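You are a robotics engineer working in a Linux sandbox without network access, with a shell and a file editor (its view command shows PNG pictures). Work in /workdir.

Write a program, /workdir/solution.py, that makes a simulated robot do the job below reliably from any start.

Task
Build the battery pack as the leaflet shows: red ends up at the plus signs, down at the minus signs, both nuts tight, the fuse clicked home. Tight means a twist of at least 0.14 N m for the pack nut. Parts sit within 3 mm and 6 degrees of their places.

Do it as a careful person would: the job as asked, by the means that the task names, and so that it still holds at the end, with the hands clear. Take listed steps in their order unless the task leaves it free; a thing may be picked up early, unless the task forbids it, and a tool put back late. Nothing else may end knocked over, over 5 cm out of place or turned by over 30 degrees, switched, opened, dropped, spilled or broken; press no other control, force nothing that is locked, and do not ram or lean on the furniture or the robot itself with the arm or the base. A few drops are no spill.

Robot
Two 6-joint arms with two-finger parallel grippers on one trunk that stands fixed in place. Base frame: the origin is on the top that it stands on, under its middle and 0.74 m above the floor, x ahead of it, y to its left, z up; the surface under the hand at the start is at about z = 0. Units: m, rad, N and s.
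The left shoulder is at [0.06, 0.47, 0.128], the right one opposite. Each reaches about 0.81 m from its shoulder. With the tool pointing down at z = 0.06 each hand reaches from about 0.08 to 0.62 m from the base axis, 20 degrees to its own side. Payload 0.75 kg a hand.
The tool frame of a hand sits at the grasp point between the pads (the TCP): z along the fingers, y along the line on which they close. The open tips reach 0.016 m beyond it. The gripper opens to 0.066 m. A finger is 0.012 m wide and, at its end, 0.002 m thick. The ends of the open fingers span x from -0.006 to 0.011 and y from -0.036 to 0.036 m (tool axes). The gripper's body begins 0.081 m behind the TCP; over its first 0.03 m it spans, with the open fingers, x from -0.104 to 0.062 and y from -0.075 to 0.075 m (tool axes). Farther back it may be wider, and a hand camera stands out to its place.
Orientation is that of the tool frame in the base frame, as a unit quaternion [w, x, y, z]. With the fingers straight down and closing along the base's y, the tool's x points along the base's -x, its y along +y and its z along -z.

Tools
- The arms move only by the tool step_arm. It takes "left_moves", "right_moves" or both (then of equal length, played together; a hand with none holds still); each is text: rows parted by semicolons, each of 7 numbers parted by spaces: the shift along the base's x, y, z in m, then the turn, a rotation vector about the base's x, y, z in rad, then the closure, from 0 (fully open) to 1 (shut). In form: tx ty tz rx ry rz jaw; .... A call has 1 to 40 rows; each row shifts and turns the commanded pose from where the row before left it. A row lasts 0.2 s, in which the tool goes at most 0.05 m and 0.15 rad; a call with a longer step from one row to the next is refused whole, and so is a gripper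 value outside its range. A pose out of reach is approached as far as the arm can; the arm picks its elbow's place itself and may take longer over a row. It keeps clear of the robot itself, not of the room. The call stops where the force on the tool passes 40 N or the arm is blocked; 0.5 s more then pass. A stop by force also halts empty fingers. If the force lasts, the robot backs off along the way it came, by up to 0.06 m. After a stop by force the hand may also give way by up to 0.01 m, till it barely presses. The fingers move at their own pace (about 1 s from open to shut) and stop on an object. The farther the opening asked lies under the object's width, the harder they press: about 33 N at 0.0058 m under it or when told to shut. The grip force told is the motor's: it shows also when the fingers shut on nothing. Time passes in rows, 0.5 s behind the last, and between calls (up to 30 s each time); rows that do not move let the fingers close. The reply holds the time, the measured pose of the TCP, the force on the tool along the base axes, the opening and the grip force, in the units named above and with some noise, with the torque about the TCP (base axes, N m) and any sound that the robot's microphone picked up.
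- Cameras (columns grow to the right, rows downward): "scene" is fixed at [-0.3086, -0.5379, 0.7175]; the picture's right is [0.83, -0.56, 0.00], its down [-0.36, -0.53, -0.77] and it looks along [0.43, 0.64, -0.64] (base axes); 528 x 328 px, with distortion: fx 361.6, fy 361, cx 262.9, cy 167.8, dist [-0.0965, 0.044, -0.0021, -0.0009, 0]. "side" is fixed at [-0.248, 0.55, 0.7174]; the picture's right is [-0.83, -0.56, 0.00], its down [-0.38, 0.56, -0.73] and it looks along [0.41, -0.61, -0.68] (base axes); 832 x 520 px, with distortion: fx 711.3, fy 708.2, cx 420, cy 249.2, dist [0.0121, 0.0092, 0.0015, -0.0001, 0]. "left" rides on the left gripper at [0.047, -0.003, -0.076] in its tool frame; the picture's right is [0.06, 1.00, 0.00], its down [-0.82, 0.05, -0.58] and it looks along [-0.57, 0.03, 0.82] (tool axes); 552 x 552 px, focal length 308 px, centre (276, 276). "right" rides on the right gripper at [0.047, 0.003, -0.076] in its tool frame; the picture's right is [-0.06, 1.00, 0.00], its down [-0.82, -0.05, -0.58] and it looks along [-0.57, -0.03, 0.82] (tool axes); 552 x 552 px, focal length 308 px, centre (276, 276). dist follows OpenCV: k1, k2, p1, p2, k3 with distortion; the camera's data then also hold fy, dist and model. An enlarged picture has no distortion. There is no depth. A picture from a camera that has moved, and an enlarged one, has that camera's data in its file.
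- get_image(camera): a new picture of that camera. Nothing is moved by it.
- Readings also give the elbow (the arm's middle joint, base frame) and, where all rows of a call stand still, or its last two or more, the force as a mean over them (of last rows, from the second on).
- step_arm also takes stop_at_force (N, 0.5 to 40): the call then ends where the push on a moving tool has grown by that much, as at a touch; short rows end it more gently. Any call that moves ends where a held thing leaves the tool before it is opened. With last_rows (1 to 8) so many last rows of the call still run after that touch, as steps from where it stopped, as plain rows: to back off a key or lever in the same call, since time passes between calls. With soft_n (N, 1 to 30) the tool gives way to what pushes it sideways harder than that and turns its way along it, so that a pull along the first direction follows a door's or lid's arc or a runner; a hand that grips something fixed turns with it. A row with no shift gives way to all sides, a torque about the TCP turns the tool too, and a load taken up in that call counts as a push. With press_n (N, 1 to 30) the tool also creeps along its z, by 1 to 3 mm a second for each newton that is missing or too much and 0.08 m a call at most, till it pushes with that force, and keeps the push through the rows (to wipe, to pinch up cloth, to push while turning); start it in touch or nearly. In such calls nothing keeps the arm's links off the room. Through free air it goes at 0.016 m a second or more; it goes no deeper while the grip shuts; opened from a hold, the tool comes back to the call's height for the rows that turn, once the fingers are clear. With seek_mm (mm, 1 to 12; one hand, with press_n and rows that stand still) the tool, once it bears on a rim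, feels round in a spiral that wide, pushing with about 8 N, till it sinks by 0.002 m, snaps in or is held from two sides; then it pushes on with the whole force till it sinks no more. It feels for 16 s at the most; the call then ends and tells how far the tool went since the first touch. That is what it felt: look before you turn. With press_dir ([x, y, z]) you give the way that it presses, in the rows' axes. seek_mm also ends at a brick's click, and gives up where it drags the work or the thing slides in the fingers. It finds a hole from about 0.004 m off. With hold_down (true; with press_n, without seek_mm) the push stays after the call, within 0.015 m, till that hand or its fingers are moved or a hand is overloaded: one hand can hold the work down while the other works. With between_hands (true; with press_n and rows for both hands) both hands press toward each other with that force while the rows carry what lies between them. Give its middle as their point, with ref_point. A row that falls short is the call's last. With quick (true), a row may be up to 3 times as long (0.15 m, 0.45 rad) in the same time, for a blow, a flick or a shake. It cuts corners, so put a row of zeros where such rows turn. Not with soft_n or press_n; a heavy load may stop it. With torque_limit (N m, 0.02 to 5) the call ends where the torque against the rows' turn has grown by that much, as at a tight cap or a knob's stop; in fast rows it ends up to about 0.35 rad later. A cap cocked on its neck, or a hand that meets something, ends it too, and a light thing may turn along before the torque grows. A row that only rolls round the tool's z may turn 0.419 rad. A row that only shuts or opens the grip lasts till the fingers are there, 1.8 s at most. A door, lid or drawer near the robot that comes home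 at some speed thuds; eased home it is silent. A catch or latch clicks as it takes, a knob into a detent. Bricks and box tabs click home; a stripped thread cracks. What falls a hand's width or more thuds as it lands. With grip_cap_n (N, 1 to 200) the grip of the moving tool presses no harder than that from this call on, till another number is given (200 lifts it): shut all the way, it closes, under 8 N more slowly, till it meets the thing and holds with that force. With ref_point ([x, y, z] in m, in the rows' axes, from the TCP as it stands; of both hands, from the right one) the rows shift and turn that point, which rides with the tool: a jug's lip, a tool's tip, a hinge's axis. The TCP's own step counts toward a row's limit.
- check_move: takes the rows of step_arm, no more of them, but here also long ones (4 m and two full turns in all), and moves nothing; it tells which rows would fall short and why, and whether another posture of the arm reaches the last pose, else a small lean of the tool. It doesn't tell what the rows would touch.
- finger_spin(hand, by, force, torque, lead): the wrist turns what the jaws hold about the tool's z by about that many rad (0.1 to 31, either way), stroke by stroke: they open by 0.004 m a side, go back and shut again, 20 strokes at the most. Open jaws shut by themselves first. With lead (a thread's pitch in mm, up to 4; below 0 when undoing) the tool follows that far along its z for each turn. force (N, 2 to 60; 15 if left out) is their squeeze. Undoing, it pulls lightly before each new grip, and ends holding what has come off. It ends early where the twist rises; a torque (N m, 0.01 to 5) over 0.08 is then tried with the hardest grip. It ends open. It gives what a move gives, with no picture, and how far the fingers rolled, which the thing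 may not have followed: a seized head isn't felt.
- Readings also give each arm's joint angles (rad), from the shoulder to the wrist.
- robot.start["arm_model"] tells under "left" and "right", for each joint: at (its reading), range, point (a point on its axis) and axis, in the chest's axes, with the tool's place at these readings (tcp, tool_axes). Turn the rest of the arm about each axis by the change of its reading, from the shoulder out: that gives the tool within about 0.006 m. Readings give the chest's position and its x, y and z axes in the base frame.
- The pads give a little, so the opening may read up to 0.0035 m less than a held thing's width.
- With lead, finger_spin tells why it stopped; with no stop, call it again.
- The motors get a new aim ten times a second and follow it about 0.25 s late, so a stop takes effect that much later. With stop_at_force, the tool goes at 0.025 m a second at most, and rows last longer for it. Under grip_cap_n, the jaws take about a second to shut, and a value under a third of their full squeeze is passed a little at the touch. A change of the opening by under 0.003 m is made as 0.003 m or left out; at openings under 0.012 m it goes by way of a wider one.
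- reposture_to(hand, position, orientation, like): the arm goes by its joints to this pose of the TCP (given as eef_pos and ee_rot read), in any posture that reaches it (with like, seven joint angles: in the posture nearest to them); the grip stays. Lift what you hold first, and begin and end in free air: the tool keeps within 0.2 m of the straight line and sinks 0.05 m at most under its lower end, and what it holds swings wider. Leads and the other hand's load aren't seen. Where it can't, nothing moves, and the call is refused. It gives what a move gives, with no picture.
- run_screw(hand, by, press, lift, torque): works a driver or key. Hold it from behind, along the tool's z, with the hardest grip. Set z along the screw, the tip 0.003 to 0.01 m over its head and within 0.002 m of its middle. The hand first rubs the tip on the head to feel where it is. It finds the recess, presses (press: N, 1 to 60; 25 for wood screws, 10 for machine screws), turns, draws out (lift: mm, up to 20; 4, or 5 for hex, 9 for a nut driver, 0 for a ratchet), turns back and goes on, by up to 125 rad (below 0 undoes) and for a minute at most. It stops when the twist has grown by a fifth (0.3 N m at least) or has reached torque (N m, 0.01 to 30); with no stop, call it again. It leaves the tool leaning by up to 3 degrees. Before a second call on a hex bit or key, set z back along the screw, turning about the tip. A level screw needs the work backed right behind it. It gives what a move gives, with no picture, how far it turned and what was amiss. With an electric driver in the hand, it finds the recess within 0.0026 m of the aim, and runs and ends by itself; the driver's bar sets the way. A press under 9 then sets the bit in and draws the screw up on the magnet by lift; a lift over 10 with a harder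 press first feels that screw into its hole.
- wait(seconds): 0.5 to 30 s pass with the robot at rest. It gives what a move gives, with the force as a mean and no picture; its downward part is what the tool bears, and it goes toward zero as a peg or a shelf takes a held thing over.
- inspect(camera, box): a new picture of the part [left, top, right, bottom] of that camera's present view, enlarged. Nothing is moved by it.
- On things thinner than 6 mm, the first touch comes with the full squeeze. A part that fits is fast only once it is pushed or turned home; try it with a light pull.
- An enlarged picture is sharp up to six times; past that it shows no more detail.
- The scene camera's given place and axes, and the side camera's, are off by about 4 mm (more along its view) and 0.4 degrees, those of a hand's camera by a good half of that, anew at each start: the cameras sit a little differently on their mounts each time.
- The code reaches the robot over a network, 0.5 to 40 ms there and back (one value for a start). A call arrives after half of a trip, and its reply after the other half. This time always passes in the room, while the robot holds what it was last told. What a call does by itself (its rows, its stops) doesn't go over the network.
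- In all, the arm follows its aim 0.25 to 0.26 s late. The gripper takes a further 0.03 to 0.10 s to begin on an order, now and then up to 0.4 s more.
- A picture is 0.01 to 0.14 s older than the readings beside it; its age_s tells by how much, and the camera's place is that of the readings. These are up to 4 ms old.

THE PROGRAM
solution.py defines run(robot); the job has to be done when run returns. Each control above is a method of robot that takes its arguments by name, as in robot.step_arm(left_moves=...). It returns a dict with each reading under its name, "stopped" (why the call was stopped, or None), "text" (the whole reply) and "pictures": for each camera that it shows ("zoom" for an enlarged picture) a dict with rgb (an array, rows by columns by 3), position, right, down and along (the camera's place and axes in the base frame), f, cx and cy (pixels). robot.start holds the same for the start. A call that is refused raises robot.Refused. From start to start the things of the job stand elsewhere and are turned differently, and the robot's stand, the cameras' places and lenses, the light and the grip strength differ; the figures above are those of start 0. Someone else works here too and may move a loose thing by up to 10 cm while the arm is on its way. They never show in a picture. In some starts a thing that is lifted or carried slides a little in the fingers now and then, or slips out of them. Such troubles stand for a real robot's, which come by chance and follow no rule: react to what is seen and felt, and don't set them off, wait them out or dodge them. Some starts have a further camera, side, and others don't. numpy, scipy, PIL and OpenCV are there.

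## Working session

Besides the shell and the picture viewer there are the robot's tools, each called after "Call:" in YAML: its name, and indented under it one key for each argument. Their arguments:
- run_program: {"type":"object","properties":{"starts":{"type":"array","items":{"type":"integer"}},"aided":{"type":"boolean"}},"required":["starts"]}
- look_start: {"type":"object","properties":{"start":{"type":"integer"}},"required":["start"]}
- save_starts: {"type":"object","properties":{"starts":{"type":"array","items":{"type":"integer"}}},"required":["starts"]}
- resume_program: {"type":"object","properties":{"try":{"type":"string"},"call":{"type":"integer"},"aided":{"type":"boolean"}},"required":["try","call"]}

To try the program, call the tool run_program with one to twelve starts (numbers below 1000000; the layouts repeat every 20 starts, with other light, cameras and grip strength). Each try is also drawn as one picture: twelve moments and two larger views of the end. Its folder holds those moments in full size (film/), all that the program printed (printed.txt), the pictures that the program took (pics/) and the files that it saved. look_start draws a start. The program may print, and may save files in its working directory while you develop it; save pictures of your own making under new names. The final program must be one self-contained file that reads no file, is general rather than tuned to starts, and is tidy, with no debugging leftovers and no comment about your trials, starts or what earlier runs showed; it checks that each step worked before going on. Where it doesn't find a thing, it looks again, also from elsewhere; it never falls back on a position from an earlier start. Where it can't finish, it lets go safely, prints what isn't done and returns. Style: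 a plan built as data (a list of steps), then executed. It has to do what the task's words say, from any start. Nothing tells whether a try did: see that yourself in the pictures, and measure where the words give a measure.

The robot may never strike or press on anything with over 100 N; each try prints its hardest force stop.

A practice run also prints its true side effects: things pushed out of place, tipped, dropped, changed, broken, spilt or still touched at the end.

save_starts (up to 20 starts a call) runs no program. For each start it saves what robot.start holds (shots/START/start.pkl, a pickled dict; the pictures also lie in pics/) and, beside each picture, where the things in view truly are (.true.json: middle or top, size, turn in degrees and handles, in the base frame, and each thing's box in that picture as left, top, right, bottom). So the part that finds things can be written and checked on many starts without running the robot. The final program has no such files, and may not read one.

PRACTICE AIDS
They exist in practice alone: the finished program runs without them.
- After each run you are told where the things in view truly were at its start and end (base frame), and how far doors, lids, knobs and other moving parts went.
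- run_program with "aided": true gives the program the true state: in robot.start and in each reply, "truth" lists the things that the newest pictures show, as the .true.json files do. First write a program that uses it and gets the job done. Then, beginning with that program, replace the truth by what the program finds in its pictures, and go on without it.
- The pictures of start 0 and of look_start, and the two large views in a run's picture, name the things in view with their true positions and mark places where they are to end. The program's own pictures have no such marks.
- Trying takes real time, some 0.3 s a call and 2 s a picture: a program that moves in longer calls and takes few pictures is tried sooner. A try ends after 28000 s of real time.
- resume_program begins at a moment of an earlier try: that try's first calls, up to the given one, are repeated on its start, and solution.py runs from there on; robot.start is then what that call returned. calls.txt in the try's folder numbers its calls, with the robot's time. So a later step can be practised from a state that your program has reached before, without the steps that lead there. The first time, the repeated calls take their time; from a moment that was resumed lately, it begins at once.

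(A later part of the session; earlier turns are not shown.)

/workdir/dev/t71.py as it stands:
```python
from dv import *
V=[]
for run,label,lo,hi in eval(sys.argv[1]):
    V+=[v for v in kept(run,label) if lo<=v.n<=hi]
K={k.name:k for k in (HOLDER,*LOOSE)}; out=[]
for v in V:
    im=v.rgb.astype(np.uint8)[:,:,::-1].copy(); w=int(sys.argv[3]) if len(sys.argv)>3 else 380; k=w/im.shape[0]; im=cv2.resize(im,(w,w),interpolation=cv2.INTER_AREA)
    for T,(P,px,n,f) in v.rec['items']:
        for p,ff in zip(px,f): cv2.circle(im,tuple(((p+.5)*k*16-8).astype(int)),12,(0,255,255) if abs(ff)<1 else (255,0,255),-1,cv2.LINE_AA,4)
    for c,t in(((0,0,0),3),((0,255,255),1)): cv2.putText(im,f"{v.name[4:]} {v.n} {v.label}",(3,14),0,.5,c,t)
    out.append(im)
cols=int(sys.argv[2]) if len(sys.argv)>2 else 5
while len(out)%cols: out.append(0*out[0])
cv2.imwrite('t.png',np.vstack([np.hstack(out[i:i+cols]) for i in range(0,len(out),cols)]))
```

```bash
cd /workdir; grep -v "steer\| try\|>>" runs/036_start6/trace.txt | sed -n '/step 10/,$p' | cut -c1-200 | head -60; cat runs/036_start6/printed.txt | tail -12 | cut -c1-300
```

```text
[398   672] ==== step 10 put on the board
[398   672] pick board right [ 278.58 -232.3     8.19] yaw -164.646
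[401   680]   sight board 0.916 261 moved [-0.58 -0.56  0.98 -0.94 -0.28 -0.05] [ 278.   -232.86    9.18]
[405   686]   closed on board right 0.029 [-0.45 -0.05 -0.79 -0.19 -0.15 -0.19]
[407   692] FORCED SLIP board [ 281.71 -137.77   72.04] in holder [  50.96 -161.95   72.04]
[410   696] TROUBLE the board slipped out of the fingers
[416   705]   sight board 0.127 37 moved [-3.17 -8.03  1.5   0.48  2.97 -5.48] [197.77   3.54  83.5 ]
[424   717]   surveyed [(True, array([ 281.13, -134.87,    5.82]), array([0.01, 0.01, 1.  ]))] [(' board', [284, -137, 10], -91.0, 0)]
[427   724]   sight board 0.155 45 moved [-0.37  0.23  5.23  0.81 -3.54 -0.13] [200.45  10.42  87.62]
[430   730]   examine board 0.935 [ 281.26 -135.47    6.96] [0. 0. 1.] [(' board', [284, -137, 10], -91.0, 0)]
[430   730] pick board right [ 281.26 -135.47    6.96] yaw -89.851
[432   734]   sight board 0.951 271 moved [-0.2   0.05 -0.47  0.05 -0.31  0.06] [ 281.07 -135.42    6.49]
[436   740]   closed on board right 0.03 [-0.3   0.04  1.02  0.   -0.13 -0.01]
[438   747] FORCED SLIP board [239.64 -26.03 109.57] in holder [ 31.19 -43.05 109.05]
[441   752] TROUBLE the board slipped out of the fingers
[447   763]   sight board 0.155 45 moved [ 0.11  0.32  5.49  0.89 -2.15 -0.09] [200.93  10.51  87.88]
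[455   774]   surveyed [(True, array([233.14, -57.71,  14.92]), array([-0.09,  0.22, -0.97]))] [(' board', [237, -59, 14], 32.0, 167)]
[458   790]   sight board 0.112 32 moved [ 0.27  2.45  6.43  0.41 -0.45  0.28] [200.94  12.41  88.8 ]
[461   796]   examine board 0.957 [233.83 -58.19  15.17] [-0.09  0.21 -0.97] [(' board', [237, -59, 14], 32.0, 167)]
[461   796] pick board right [233.83 -58.19  15.17] yaw -147.207
[463   803]   sight board 0.903 204 moved [-0.1   0.14  0.32 -0.14  0.13 -0.04] [233.73 -58.05  15.48]
[469   811]   closed on board right 0.0 [-0.15  0.52  1.25  0.23 -0.07 -0.12]
[471   814] TROUBLE the fingers missed the board
[477   824]   sight board 0.142 42 moved [-3.44  3.25  6.37  0.09  1.76 -0.84] [197.23  13.21  88.74]
[485   835]   surveyed [(True, array([231.66, -44.06,   9.89]), array([ 0.03, -0.18, -0.98]))] [(' board', [237, -46, 9], 9.0, 170)]
[488   853]   sight board 0.129 38 moved [-5.33  0.69  1.76 -0.38 -4.71  0.03] [195.21  10.73  83.98]
[491   859]   examine board 0.824 [232.32 -44.53   9.48] [ 0.03 -0.17 -0.98] [(' board', [237, -46, 9], 9.0, 170)]
[491   859] pick board left [232.32 -44.53   9.48] yaw 2.511
[494   875]   sight board 0.815 181 moved [-0.33  0.47  1.03  0.46  0.07 -0.09] [232.   -44.07  10.5 ]
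[501   884]   closed on board left 0.041 [-0.51  0.23 -0.52  0.23 -0.13 -0.1 ]
[502   886] hand over [144.93   7.7  209.39] [-0.35 -0.74 -0.58] [ 63.82   1.7  108.13  60.04  47.6   94.81] [  93.06    7.75  137.75 -147.1    60.01  -17.92]
[505   901]   ends 0.891 244 [ 0.29  0.46  0.38 -0.46 -0.5  -0.11]
[506   901]   sight board 0.891 244 moved [-0.03  0.09  0.06  0.01 -0.    0.13] [140.63  -3.46 174.42]
[510   906]   closed on board right 0.03 [-0.93 -0.17 -0.76 -0.2  -0.21  0.34]
[515   920]   in hand board 0.753 174 off [-0.33 -0.04  1.21 -0.24 -0.49  0.29] 0.029
[516   920]   sight holder 0.051 17 moved [ 8.    0.81 -0.09  0.15  0.09 -7.01] [208.64  10.64   0.13]
[516   920] TROUBLE the holder is not where it was
[527   938]   surveyed [(True, array([  67.48, -178.8 ,  280.97]), array([-0.01, -0.  ,  1.  ]))] [(' board', [71, -179, 284], 179.0, 1)]
[529   951]   surveyed [(True, array([ 158.02, -268.32,  180.02]), array([-0.07, -0.17,  0.98]))] [(' board', [160, -269, 183], -111.0, 11)]
[531   955]   surveyed [(True, array([ 157.81, -268.86,  179.73]), array([-0.07, -0.17,  0.98]))] [(' board', [160, -270, 183], -111.0, 11)]
[533   958]   surveyed [(True, array([ 299.13, -268.83,  199.41]), array([ 0.06, -0.17,  0.98]))] [(' board', [301, -272, 203], -71.0, 11)]
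[535   962]   surveyed [(True, array([ 299.29, -269.4 ,  200.37]), array([ 0.06, -0.17,  0.98]))] [(' board', [302, -271, 203], -71.0, 11)]
[537   968]   surveyed [(True, array([199.84, -37.26, 202.1 ]), array([-0.  ,  0.01,  1.  ]))] [(' board', [204, -38, 206], 119.0, 1)]
[540   979]   surveyed [(True, array([ 148.17, -279.91,  221.65]), array([-0.01, -0.01,  1.  ]))] [(' board', [150, -280, 225], -141.0, 1)]
[543   989]   surveyed [(True, array([ 100.88, -101.55,  220.03]), array([ 0.  , -0.01,  1.  ]))] [(' board', [104, -102, 224], -51.0, 1)]
[546   998]   surveyed [(True, array([ 147.14, -282.09,  221.28]), array([-0.01, -0.  ,  1.  ]))] [(' board', [149, -283, 224], -141.0, 1)]
[548  1002]   surveyed [(True, array([ 298.38, -357.28,  230.17]), array([-0.01,  0.  ,  1.  ]))] [(' board', [300, -359, 234], 179.0, 1)]
[550  1007]   surveyed [(True, array([ 300.32, -357.56,  231.09]), array([-0.01,  0.  ,  1.  ]))] [(' board', [302, -359, 234], 179.0, 1)]
[552  1012]   surveyed [(True, array([   3.27, -223.6 ,  230.05]), array([ 0.01, -0.  ,  1.  ]))] [(' board', [6, -224, 229], -31.0, 0)]
[554  1018]   surveyed [(True, array([   2.89, -224.78,  230.56]), array([ 0.01, -0.  ,  1.  ]))] [(' board', [6, -224, 229], -31.0, 0)]
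[554  1018] TROUBLE the holder or the leaflet is not seen
[565  1037]   surveyed [(True, array([  68.93, -178.66,  281.95]), array([-0.02, -0.  ,  1.  ]))] [(' board', [72, -178, 280], 179.0, 1)]
[567  1045]   surveyed [(True, array([ 158.93, -267.72,  181.26]), array([-0.07, -0.17,  0.98]))] [(' board', [161, -268, 180], -111.0, 10)]
[569  1049]   surveyed [(True, array([ 158.53, -268.11,  181.12]), array([-0.07, -0.17,  0.98]))] [(' board', [161, -268, 179], -111.0, 10)]
[571  1052]   surveyed [(True, array([ 298.7 , -269.04,  199.88]), array([ 0.06, -0.17,  0.98]))] [(' board', [300, -271, 199], -71.0, 10)]
[573  1056]   surveyed [(True, array([ 298.55, -269.41,  200.58]), array([ 0.06, -0.17,  0.98]))] [(' board', [301, -271, 199], -71.0, 10)]
[574  1061] TROUBLE the board slipped out of the fingers
[586  1079]   surveyed [(True, array([255.55, -74.08,   8.87]), array([0.07, 0.01, 1.  ]))] [(' board', [260, -76, 13], 149.0, 3)]
[588  1088]   surveyed [(True, array([255.55, -74.08,   8.87]), array([0.07, 0.01, 1.  ]))] [(' board', [260, -76, 13], 149.0, 3)]
[590  1092]   surveyed [(True, array([255.55, -74.08,   8.87]), array([0.07, 0.01, 1.  ]))] [(' board', [260, -76, 13], 149.0, 3)]
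Trouble while trying to put on the contact plate: the plate slipped out of the fingers.
Trouble while trying to put on the board: the board slipped out of the fingers.
Trouble while trying to put on the board: the board slipped out of the fingers.
Trouble while trying to put on the board: the fingers missed the board.
Trouble while trying to put on the board: the holder is not where it was.
Trouble while trying to put on the board: the holder or the leaflet is not seen.
Trouble while trying to put on the board: the board slipped out of the fingers.
Trouble while trying to put on the board: no way is clear for the right hand.
Trouble while trying to put on the board: the holder or the leaflet is not seen.
Trouble while trying to put on the board: the holder or the leaflet is not seen.
Trouble while trying to put on the board: the board slipped out of the fingers.
Not done: put on the board; put on a nut; run a nut down; put on a nut; run a nut down; tighten the second nut; tighten the first nut; push in the fuse; take the hands away.
```

View /workdir/runs/036_start6/film.png

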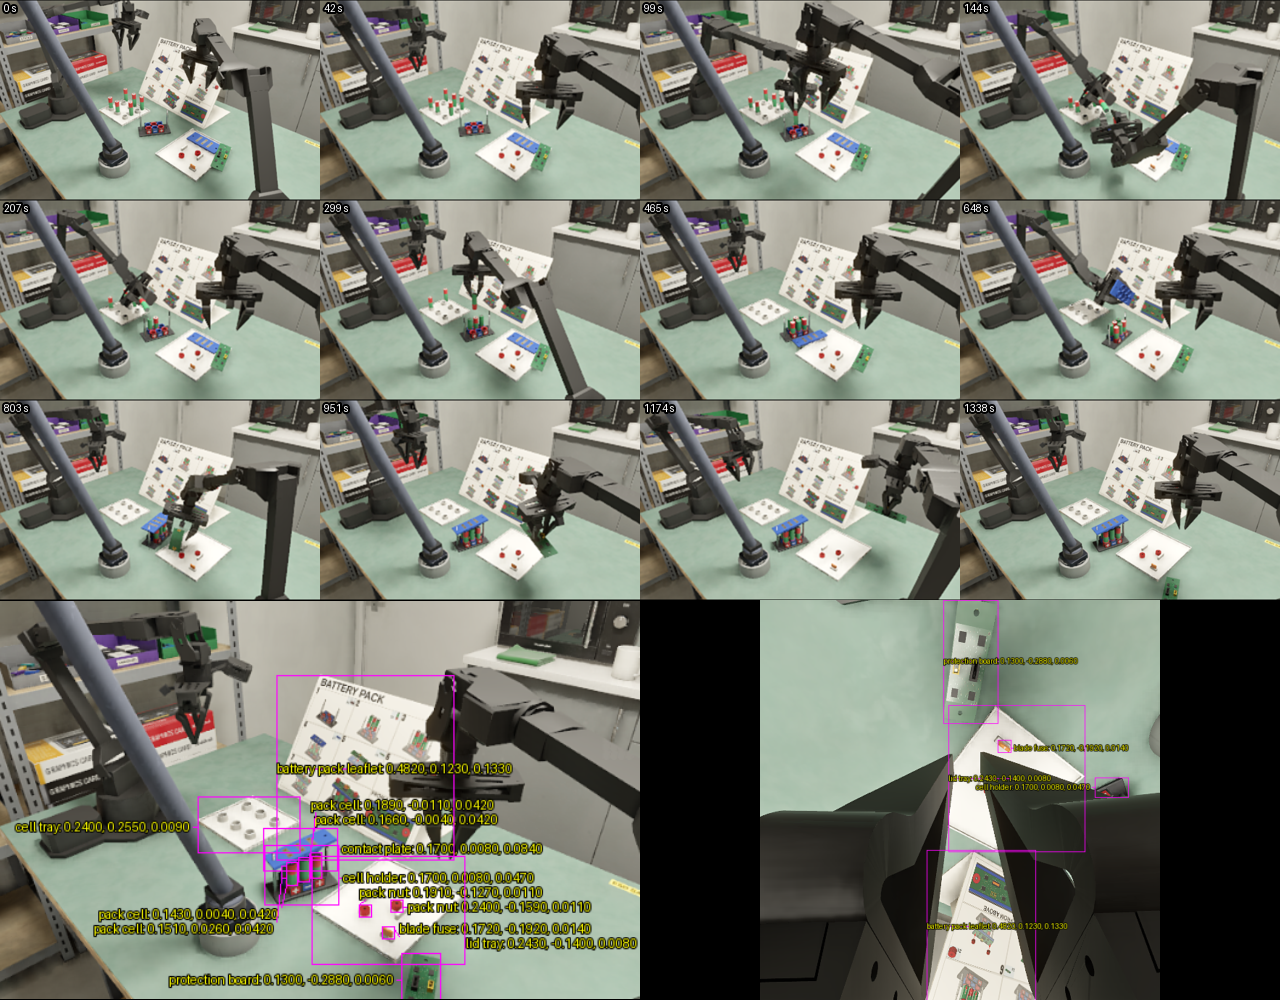

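```bash
cd /workdir/dev; python t71.py "[('036_start6','.',486,517)]" 4 330; grep -v "steer\| try" ../runs/036_start6/trace.txt | awk -F'[][ ]+' '$2>=488 && $2<=516' | cut -c1-220
```

```text
[488   853]   sight board 0.129 38 moved [-5.33  0.69  1.76 -0.38 -4.71  0.03] [195.21  10.73  83.98]
[491   859]   examine board 0.824 [232.32 -44.53   9.48] [ 0.03 -0.17 -0.98] [(' board', [237, -46, 9], 9.0, 170)]
[491   859] pick board left [232.32 -44.53   9.48] yaw 2.511
[494   875]   sight board 0.815 181 moved [-0.33  0.47  1.03  0.46  0.07 -0.09] [232.   -44.07  10.5 ]
[501   884]   closed on board left 0.041 [-0.51  0.23 -0.52  0.23 -0.13 -0.1 ]
[502   886] hand over [144.93   7.7  209.39] [-0.35 -0.74 -0.58] [ 63.82   1.7  108.13  60.04  47.6   94.81] [  93.06    7.75  137.75 -147.1    60.01  -17.92]
[505   901]   ends 0.891 244 [ 0.29  0.46  0.38 -0.46 -0.5  -0.11]
[506   901]   sight board 0.891 244 moved [-0.03  0.09  0.06  0.01 -0.    0.13] [140.63  -3.46 174.42]
[510   906]   closed on board right 0.03 [-0.93 -0.17 -0.76 -0.2  -0.21  0.34]
[515   920]   in hand board 0.753 174 off [-0.33 -0.04  1.21 -0.24 -0.49  0.29] 0.029
[516   920]   sight holder 0.051 17 moved [ 8.    0.81 -0.09  0.15  0.09 -7.01] [208.64  10.64   0.13]
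[516   920] TROUBLE the holder is not where it was
```

View /workdir/dev/t.png

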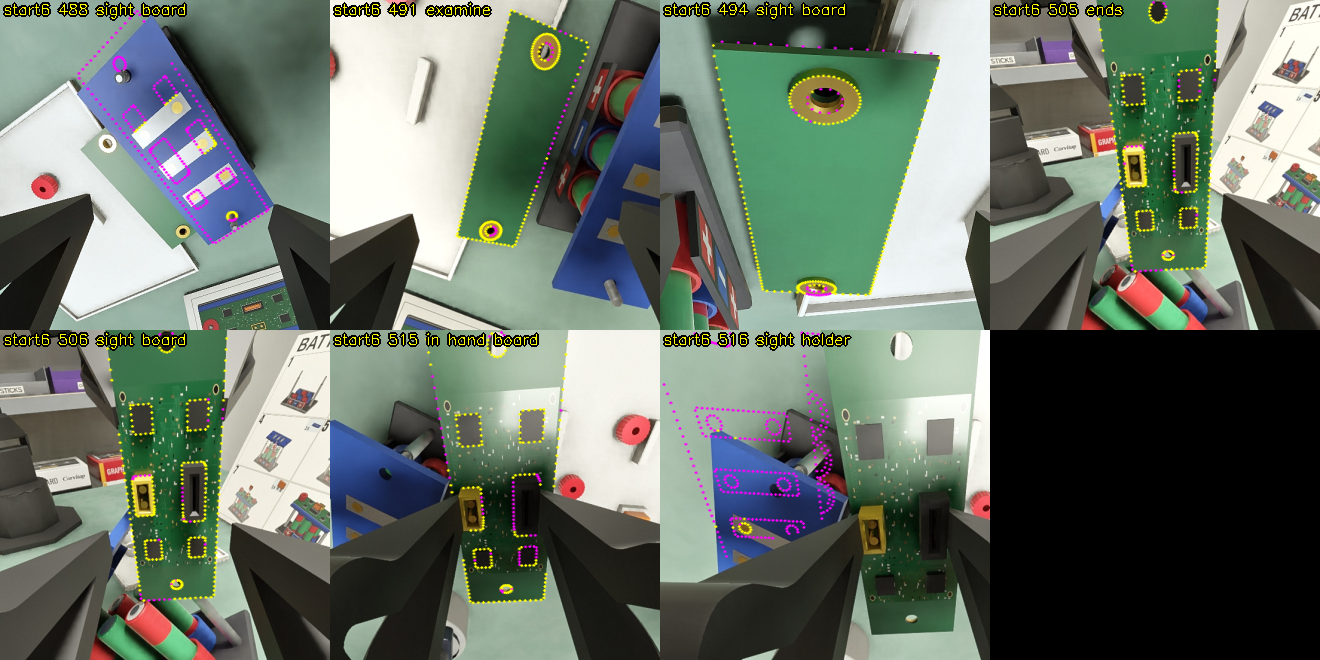

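```bash
cd /workdir/dev; cat src/e_arm.py
```

```text
# ---------------------------------------------------------------- moving the arms

FAST, STEADY, SLOW = (0.036, 0.13), (0.016, 0.08), (0.004, 0.03)
STILL = np.array([0.015, 0.02, 0.03, 0.04, 0.04, 0.08]) * DEG
# A joint trails its aim by its friction, which grows with the weight that it bears, and sags under that weight.
FRICTION = np.array([0.11, 0.6, 0.58, 0.09, 0.21, 0.17]) * DEG
FRICTION_BY_WEIGHT = np.array([0, 0.095, -0.065, -0.052, 0.188, 0]) * DEG
SAG = np.array([0, -0.252, -0.115, -0.822, -0.4, 0]) * DEG
STIFFNESS = np.array([43, 265, 227, 10.4, 37, 10.4])
JOINT_SCATTER, AIM_SCATTER = np.full(6, 0.07 * DEG), np.r_[np.array([0.5, 0.5, 1.0]) * MM, [0.1 * DEG] * 3]
# A move that ends farther off than this (in variances) puts the known aim in doubt.
SURPRISING = 30


class Trouble(Exception):
    """Something did not go as planned."""


class Blocked(Trouble):
    """An arm has no way to where it is wanted."""


def told_camera(picture):
    axes = np.array([picture[name] for name in ("right", "down", "along")]).T
    return pose(picture["position"], Rotation.from_matrix(axes).as_matrix())


class Arm:
    """One arm. Its joints trail their aims, so each aim leads its joint; a Kalman filter keeps track of the aim."""

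    def __init__(self, robot, side):
        self.side, self.chain = side, Chain(side)
        self.offsets, self.mount, self.jaw = np.zeros(6), MOUNTS[side], 0.0
        self.load, self.grasp, self.grip = None, None, np.eye(4)
        lens = robot.start["pictures"][side]
        self.focus, self.centre, self.size = lens["f"], (lens["cx"], lens["cy"]), np.array(lens["rgb"].shape[1::-1])
        self.note(robot.start)
        self.told_mount = inv(self.chain.tool(self.read)) @ told_camera(lens)
        self.resync()

    def note(self, reply):
        w, x, y, z = reply[self.side + "_ee_rot"]
        self.read, self.width = np.array(reply[self.side + "_joint angles"])[JOINTS], reply[self.side + "_gripper_width"]
        self.locate(pose(reply[self.side + "_eef_pos"], Rotation.from_quat([x, y, z, w]).as_matrix()))

    def locate(self, told):
        """Refine the joints' readings by the tool's pose, which is told more finely."""
        trust = np.repeat([10.0, 0.7], 3)
        slopes = trust[:, None] * self.chain.jacobian(self.read)
        error = trust * gap_between(self.chain.tool(self.read), told)
        self.read = self.read + np.linalg.solve(slopes.T @ slopes + np.eye(6), slopes.T @ error)
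        if self.load:
            self.load.pose = self.tool @ self.grip

    def resync(self):
        """Take it that the aim just holds the arm where it stands, as it does after a call that the robot steered."""
        self.bias, self.ways = np.zeros(6), np.zeros(6)
        self.aimed = self.read + self.lead(self.joints, self.ways)
        self.aim = self.chain.tool(self.aimed)
        self.doubt = np.diag(np.r_[within((1.5, 1.5, 4), (0.5, 0.5, 0.5)), JOINT_SCATTER] ** 2)

    @property
    def joints(self):
        return self.read + self.offsets

    @property
    def tool(self):
        return self.chain.tool(self.joints)

    @property
    def camera(self):
        return self.tool @ self.mount

    @property
    def rolled(self):
        """The wrist's roll, counted in the way that tightens a nut."""
        return -self.chain.sign * self.read[5]

    def outlook(self, tool, cover):
        """A blank picture from this hand's camera at a tool pose, which tells what would be in sight."""
        blank = dict(rgb=np.zeros((*self.size[::-1], 1)), f=self.focus, cx=self.centre[0], cy=self.centre[1])
        return View(blank, tool @ self.mount, [(Hand.at(self.width).cover, tool), *cover])

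    def lead(self, q, ways):
        """How far the aims have to be ahead of joints that move in these ways."""
        weight = self.chain.gravity(q)
        return self.bias + SAG * weight + ways * (FRICTION + FRICTION_BY_WEIGHT * np.abs(weight))

    def line(self, goal, start=None):
        """Joint angles along the straight way to a pose, or None where it is out of reach."""
        path = [self.joints if start is None else start]
        here = self.chain.tool(path[0])
        way = gap_between(here, goal)
        count = int(max(norm(way[:3]) / 0.01, norm(way[3:]) / 0.08)) + 1
        for share in np.arange(1, count + 1) / count:
            q = self.chain.solve(between(here, goal, share))
            if q is None or np.abs(q - path[-1]).max() > 0.6:
                return None
            path.append(q)
        return path

    def rise(self, start, height):
        """Joint angles along the way up to a height: straight up or, at the end of the arm's reach, by the shoulder alone."""
        tool = self.chain.tool(start)
        lift = max(0.0, height - tool[2, 3])
        swung = start - (0, lift / norm((tool[:3, 3] - self.chain.shoulder)[:2]), 0, 0, 0, 0)
        return self.line(shifted(tool, lift * EZ), start) or self.sweep(swung, start)

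    def sweep(self, goal, start=None):
        """Joint angles along the way to other joint angles."""
        start = self.joints if start is None else start
        return list(np.linspace(start, goal, int(np.abs(goal - start).max() / 0.05) + 2))

    def aims_for(self, path, pace):
        """One aim for each row, easing in and out, and the way in which each joint moves last."""
        path, tools = np.array(path), [self.chain.tool(q) for q in path]
        steps = [gap_between(a, b) for a, b in zip(tools, tools[1:])]
        rows = np.r_[0, np.cumsum([max(norm(s[:3]) / pace[0], norm(s[3:]) / pace[1], 1e-9) for s in steps])]
        speeds = np.r_[0.5, np.ones(int(np.ceil(rows[-1] - 1.2))), 0.5, 0.2] if rows[-1] > 0.7 else np.array([2.0, 1.0])
        marks = np.r_[0, np.cumsum(speeds)] * rows[-1] / speeds.sum()
        stops = np.stack([np.interp(marks, rows, column) for column in path.T], axis=1)
        ways = np.sign(np.diff(stops, axis=0)) * (np.ptp(stops, axis=0) > STILL)
        return [q - self.offsets + self.lead(q, way) for q, way in zip(stops[1:], ways)], ways[-1]

    def rows_for(self, aims):
        rows = []
        for q in aims:
            goal = self.chain.tool(q)
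            way = gap_between(self.aim, goal)
            for left in range(int(max(norm(way[:3]) / 0.048, norm(way[3:]) / 0.145)) + 1, 0, -1):
                step = np.round(gap_between(self.aim, goal) / left, 4)
                self.aim = pose(self.aim[:3, 3] + step[:3], rot(step[3:]) @ self.aim[:3, :3])
                rows.append(step)
            self.aimed = q
        return rows

    def scatter(self):
        """The covariance of where the joints come to rest."""
        slopes = np.linalg.inv(self.chain.jacobian(self.aimed)) * AIM_SCATTER
        return slopes @ slopes.T + np.diag(JOINT_SCATTER ** 2)

    def learn(self, before, ways):
        """Correct what is known of the aim, and of each joint's own bias, by where a move in free air has ended."""
        fading, used = np.exp(-norm(self.read - before) / 0.4 - 0.05), ways * (self.read - before) > 0.04 * DEG
        keeps, fresh = np.r_[np.ones(6), [fading] * 6], np.r_[np.zeros(6), (1 - fading ** 2) * JOINT_SCATTER ** 2]
        self.bias, self.doubt = fading * self.bias, np.outer(keeps, keeps) * self.doubt + np.diag(fresh)
        to_base = np.block([[np.eye(3), np.zeros((3, 3))], [np.zeros((3, 3)), self.aim[:3, :3]]])
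        slopes = np.hstack([np.linalg.solve(self.chain.jacobian(self.aimed), to_base), -np.eye(6)])[used]
        miss, scatter = (self.read + self.lead(self.joints, ways) - self.aimed)[used], self.scatter()[np.ix_(used, used)]
        if miss @ np.linalg.solve(slopes @ self.doubt @ slopes.T + scatter, miss) > SURPRISING:
            self.doubt[:6, :6] += np.diag(within((1, 1, 1.6), (0.2, 0.2, 0.2)) ** 2)
        gain = self.doubt @ slopes.T @ np.linalg.inv(slopes @ self.doubt @ slopes.T + scatter)
        step = gain @ miss
        log_lag(self, before, ways)  #dev
        self.doubt -= gain @ slopes @ self.doubt
        self.aim = pose(self.aim[:3, 3] + step[:3], self.aim[:3, :3] @ rot(step[3:6]))
        self.bias += step[6:]

    def correction(self, goal, point, slack):
        """The step that brings a point of the tool to its place, with few joints moving and fewer turning round."""
        error = gap_between(self.tool @ pose(point), goal @ pose(point)) / slack
        slopes, scatter = self.chain.jacobian(self.joints, point) / slack[:, None], self.scatter()
        best = (np.inf, None)
        for used in map(np.array, itertools.product((0.0, 1.0), repeat=6)):
            some = slopes * used
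            step = np.linalg.solve(some.T @ some + 25 * np.eye(6), some.T @ error)
            turning = np.diag((step * self.ways <= 0) * (0.15 * FRICTION) ** 2)
            cost = np.sum((error - some @ step) ** 2) + 0.6 * np.trace(some @ (scatter + turning) @ some.T)
            best = min(best, (cost, step), key=lambda pair: pair[0])
        return best[1]


class Body:
    """Both arms, and the calls that move them."""

    def __init__(self, robot):
        self.robot, self.reply = robot, robot.start
        self.left, self.right = self.arms = Arm(robot, "left"), Arm(robot, "right")

    def other(self, arm):
        return self.right if arm is self.left else self.left

    def call(self, control, **arguments):
        try:
            self.reply = getattr(self.robot, control)(**arguments)
        except self.robot.Refused as refusal:
            raise Trouble(f"{control} was refused: {refusal}") from refusal
        for arm in self.arms:
            arm.note(self.reply)
        return self.reply

    def play(self, rows, **options):
        """Play rows (by arm) together; tells why they were stopped, if they were."""
        count = max(len(some) for some in rows.values())
        for first in range(0, count, 40):
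            texts = {}
            for arm, some in rows.items():
                some = (list(some) + [np.zeros(6)] * count)[first:min(count, first + 40)]
                texts[arm.side + "_moves"] = ";".join(" ".join(f"{x:.4f}" for x in (*row, arm.jaw)) for row in some)
            reply = self.call("step_arm", **texts, **options)
            stopped = reply["stopped"] or "out of reach" * ("out of reach" in reply["text"])
            for arm in rows if stopped else ():
                arm.resync()
            for arm in self.arms:
                if arm.load and (arm.width < 0.0015 or arm in rows and "left the tool" in stopped):
                    self.lose(arm)
            if stopped:
                return stopped
        return None

    def lose(self, arm):
        thing, arm.load = arm.load, None
        thing.sure = self.other(arm).load is thing
        thing.fallen = not thing.sure and thing.kind in LOOSE
        raise Trouble(f"the {thing} slipped out of the fingers")

    def follow(self, routes, pace=FAST, free=True):
        """Move arms along routes (paths of joint angles, one after another); free: they touch nothing at the end."""
        rows, ends = {}, {}
        for arm, route in routes.items():
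            plans = [arm.aims_for(path, pace) for path in route]
            rows[arm] = arm.rows_for([aim for aims, _ in plans for aim in aims]) + [np.zeros(6)] * (2 if pace is FAST else 1)
            ends[arm] = route[-1][0] - arm.offsets, plans[-1][1]
            arm.ways = np.where(plans[-1][1], plans[-1][1], arm.ways)
        stopped = self.play(rows)
        if stopped:
            raise (Blocked if stopped == "out of reach" else Trouble)(f"a move was stopped: {stopped}")
        for arm in routes if free else ():
            arm.learn(*ends[arm])

    def straight(self, arm, goal, pace=STEADY, free=True):
        path = arm.line(goal)
        if path is None:
            raise Blocked(f"the {arm.side} arm does not reach")
        self.follow({arm: [path]}, pace, free)

    def steer(self, arm, goal, point, slack, free=True):
        """One short step toward a pose; tells the shift and turn that a point of the tool then still lacks."""
        self.follow({arm: [[arm.joints, arm.joints + arm.correction(goal, point, slack)]]}, STEADY, free)
        error = gap_between(arm.tool @ pose(point), goal @ pose(point))
        trace("     steer", error * np.repeat([1e3, 57.3], 3))  #dev
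        return error

    def settle(self, arm, goal, point, slack, tries):
        """Correct the pose in free air till a point of the tool is at its place, within slack."""
        error = gap_between(arm.tool @ pose(point), goal @ pose(point))
        for _ in range(tries):
            if norm(error / slack) < 1.25:
                break
            error = self.steer(arm, goal, point, slack)
            if norm(error[:3]) > 0.007:
                raise Trouble(f"the {arm.side} hand is held up")

    def set_jaw(self, arm, width):
        self.roll(arm, width, 0)

    def roll(self, arm, width, angle, step=0.4, **options):
        """Bring the jaws to a width, then turn the hand about its own axis; tells why that was stopped, if it was."""
        arm.jaw, count = float(np.clip(1 - width / OPENING, 0, 1)), int(np.ceil(abs(angle) / step))
        row = np.r_[0, 0, 0, np.round(arm.aim[:3, 2] * angle / max(count, 1), 4)]
        arm.aim = pose(arm.aim[:3, 3], rot(row[3:] * count) @ arm.aim[:3, :3])
        arm.aimed = arm.aimed - np.r_[np.zeros(5), arm.chain.sign * angle]
        return self.play({arm: [np.zeros(6)] + [row] * count + [np.zeros(6)] * bool(count)}, **options)

    def press(self, arm, forces):
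        """Push straight down with each force (N) in turn till something is heard, then ease off; tells if it was."""
        give = -arm.chain.jacobian(arm.joints, (0, 0, TIP))[2] / STIFFNESS
        start, heard = arm.read + arm.lead(arm.joints, np.zeros(6)), False
        for force in forces:
            stopped = self.play({arm: arm.rows_for(np.linspace(arm.aimed, start + force * give, 3)[1:]) + [np.zeros(6)] * 3})
            heard = any(sound in self.reply["text"] for sound in ("snap", "click"))
            say(self, arm, "press", force, stopped)  #dev
            if stopped or heard or norm(self.reply[arm.side + "_force"]) > 38:
                break
        eased = arm.read + arm.lead(arm.joints, np.zeros(6)) + 6 * give
        self.play({arm: arm.rows_for(np.linspace(arm.aimed, eased, 4)[1:]) + [np.zeros(6)] * 2})
        say(self, arm, "eased")  #dev
        return heard

    def view(self, arm, points=None):
        """A picture from a hand's camera, enlarged to hold the given points."""
        box = None
        if points is not None:
            local = apply(inv(arm.camera), points)
            depth = np.maximum(local[:, 2:], 0.01)
            pixels = np.clip(arm.centre + arm.focus * local[:, :2] / depth, 0, arm.size)
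            least = max(arm.size.min() / 4, 0.085 * arm.focus / depth.mean())
            side = int(min(max(1.15 * np.ptp(pixels, axis=0).max() + 20, least), arm.size.min()))
            corner = np.clip((pixels.min(0) + pixels.max(0) - side) / 2, 0, arm.size - side).astype(int)
            if side < 0.85 * arm.size.min():
                box = [int(x) for x in (*corner, *(corner + side))]
        if box:
            picture = self.robot.inspect(camera=arm.side, box=box)["pictures"]["zoom"]
        else:
            picture = self.robot.get_image(camera=arm.side)["pictures"][arm.side]
        arm.locate(told_camera(picture) @ inv(arm.told_mount))
        return View(picture, arm.camera, [(Hand.at(each.width).cover if each is arm else Hand.at(each.width).shape,
                                           each.tool) for each in self.arms])


class Calibration:
    """Finds the arms' joint offsets and camera mounts from sightings of the fingers and of one standing thing."""

    SPREAD = np.r_[np.tile(np.r_[np.array([0.7, 0.7, 0.7, 4, 4, 4]) * DEG, [2.5 * MM] * 3, [0.25 * DEG] * 3], 2), 1, 1, 1]
    FLOOR = np.diag(np.square([0.15 * MM] * 3 + [0.12 * DEG] * 3))

    def __init__(self, arms):
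        self.arms, self.fingers, self.sightings = arms, [], []
        self.values = np.zeros(27)
        self.set_arms()

    @property
    def thing(self):
        return flat(*self.values[24:26], 0, self.values[26])

    def weight(self, found):
        return np.linalg.inv(4 * np.linalg.inv(found.information + 1e-3 * np.eye(6)) + self.FLOOR)

    def has_fingers(self, arm):
        return any(sighting[0] is arm for sighting in self.fingers)

    def add_fingers(self, arm, view, found):
        self.fingers.append((arm, None, inv(view.camera) @ found.pose, self.weight(found)))

    def add(self, arm, view, found):
        if not self.sightings:
            self.values[24:] = *found.pose[:2, 3], yaw_of(found.pose)
        self.sightings.append((arm, arm.read, inv(view.camera) @ found.pose, self.weight(found)))

    def solve(self):
        """Fit all sightings and set the arms; tells the worst misfit, in standard deviations."""
        for turn in range(10):
            prior = np.r_[self.values[:24], 0, 0, 0]
            stiffness, pull, worst = np.diag(self.SPREAD ** -2), -prior / self.SPREAD ** 2, 0
            for arm, read, seen, weight in self.fingers + self.sightings:
                first, slopes = 12 * self.arms.index(arm), np.zeros((6, 27))
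                expected = inv(MOUNTS[arm.side] @ nudge(self.values[first + 6:first + 12]))
                if read is not None:
                    tool, points, axes = arm.chain.frames(read + self.values[first:first + 6])
                    expected = expected @ inv(tool) @ self.thing
                    slopes[:, first:first + 6] = -twists(self.thing, points, axes)
                    slopes[:3, 24:26], slopes[5, 26] = self.thing[:2, :3].T, 1
                slopes[:, first + 6:first + 12] = -carried(expected)
                error = six_of(inv(expected) @ seen)
                worst = max(worst, np.sqrt(error @ weight @ error))
                weight = weight / (1 + (error @ weight @ error) / 9 * (turn > 3))
                stiffness += slopes.T @ weight @ slopes
                pull += slopes.T @ weight @ error
            self.values += np.linalg.solve(stiffness, pull)
        self.set_arms()
        return worst

    def set_arms(self):
        for arm, values in zip(self.arms, self.values[:24].reshape(2, 12)):
            arm.offsets, arm.mount = values[:6].copy(), MOUNTS[arm.side] @ nudge(values[6:])
```

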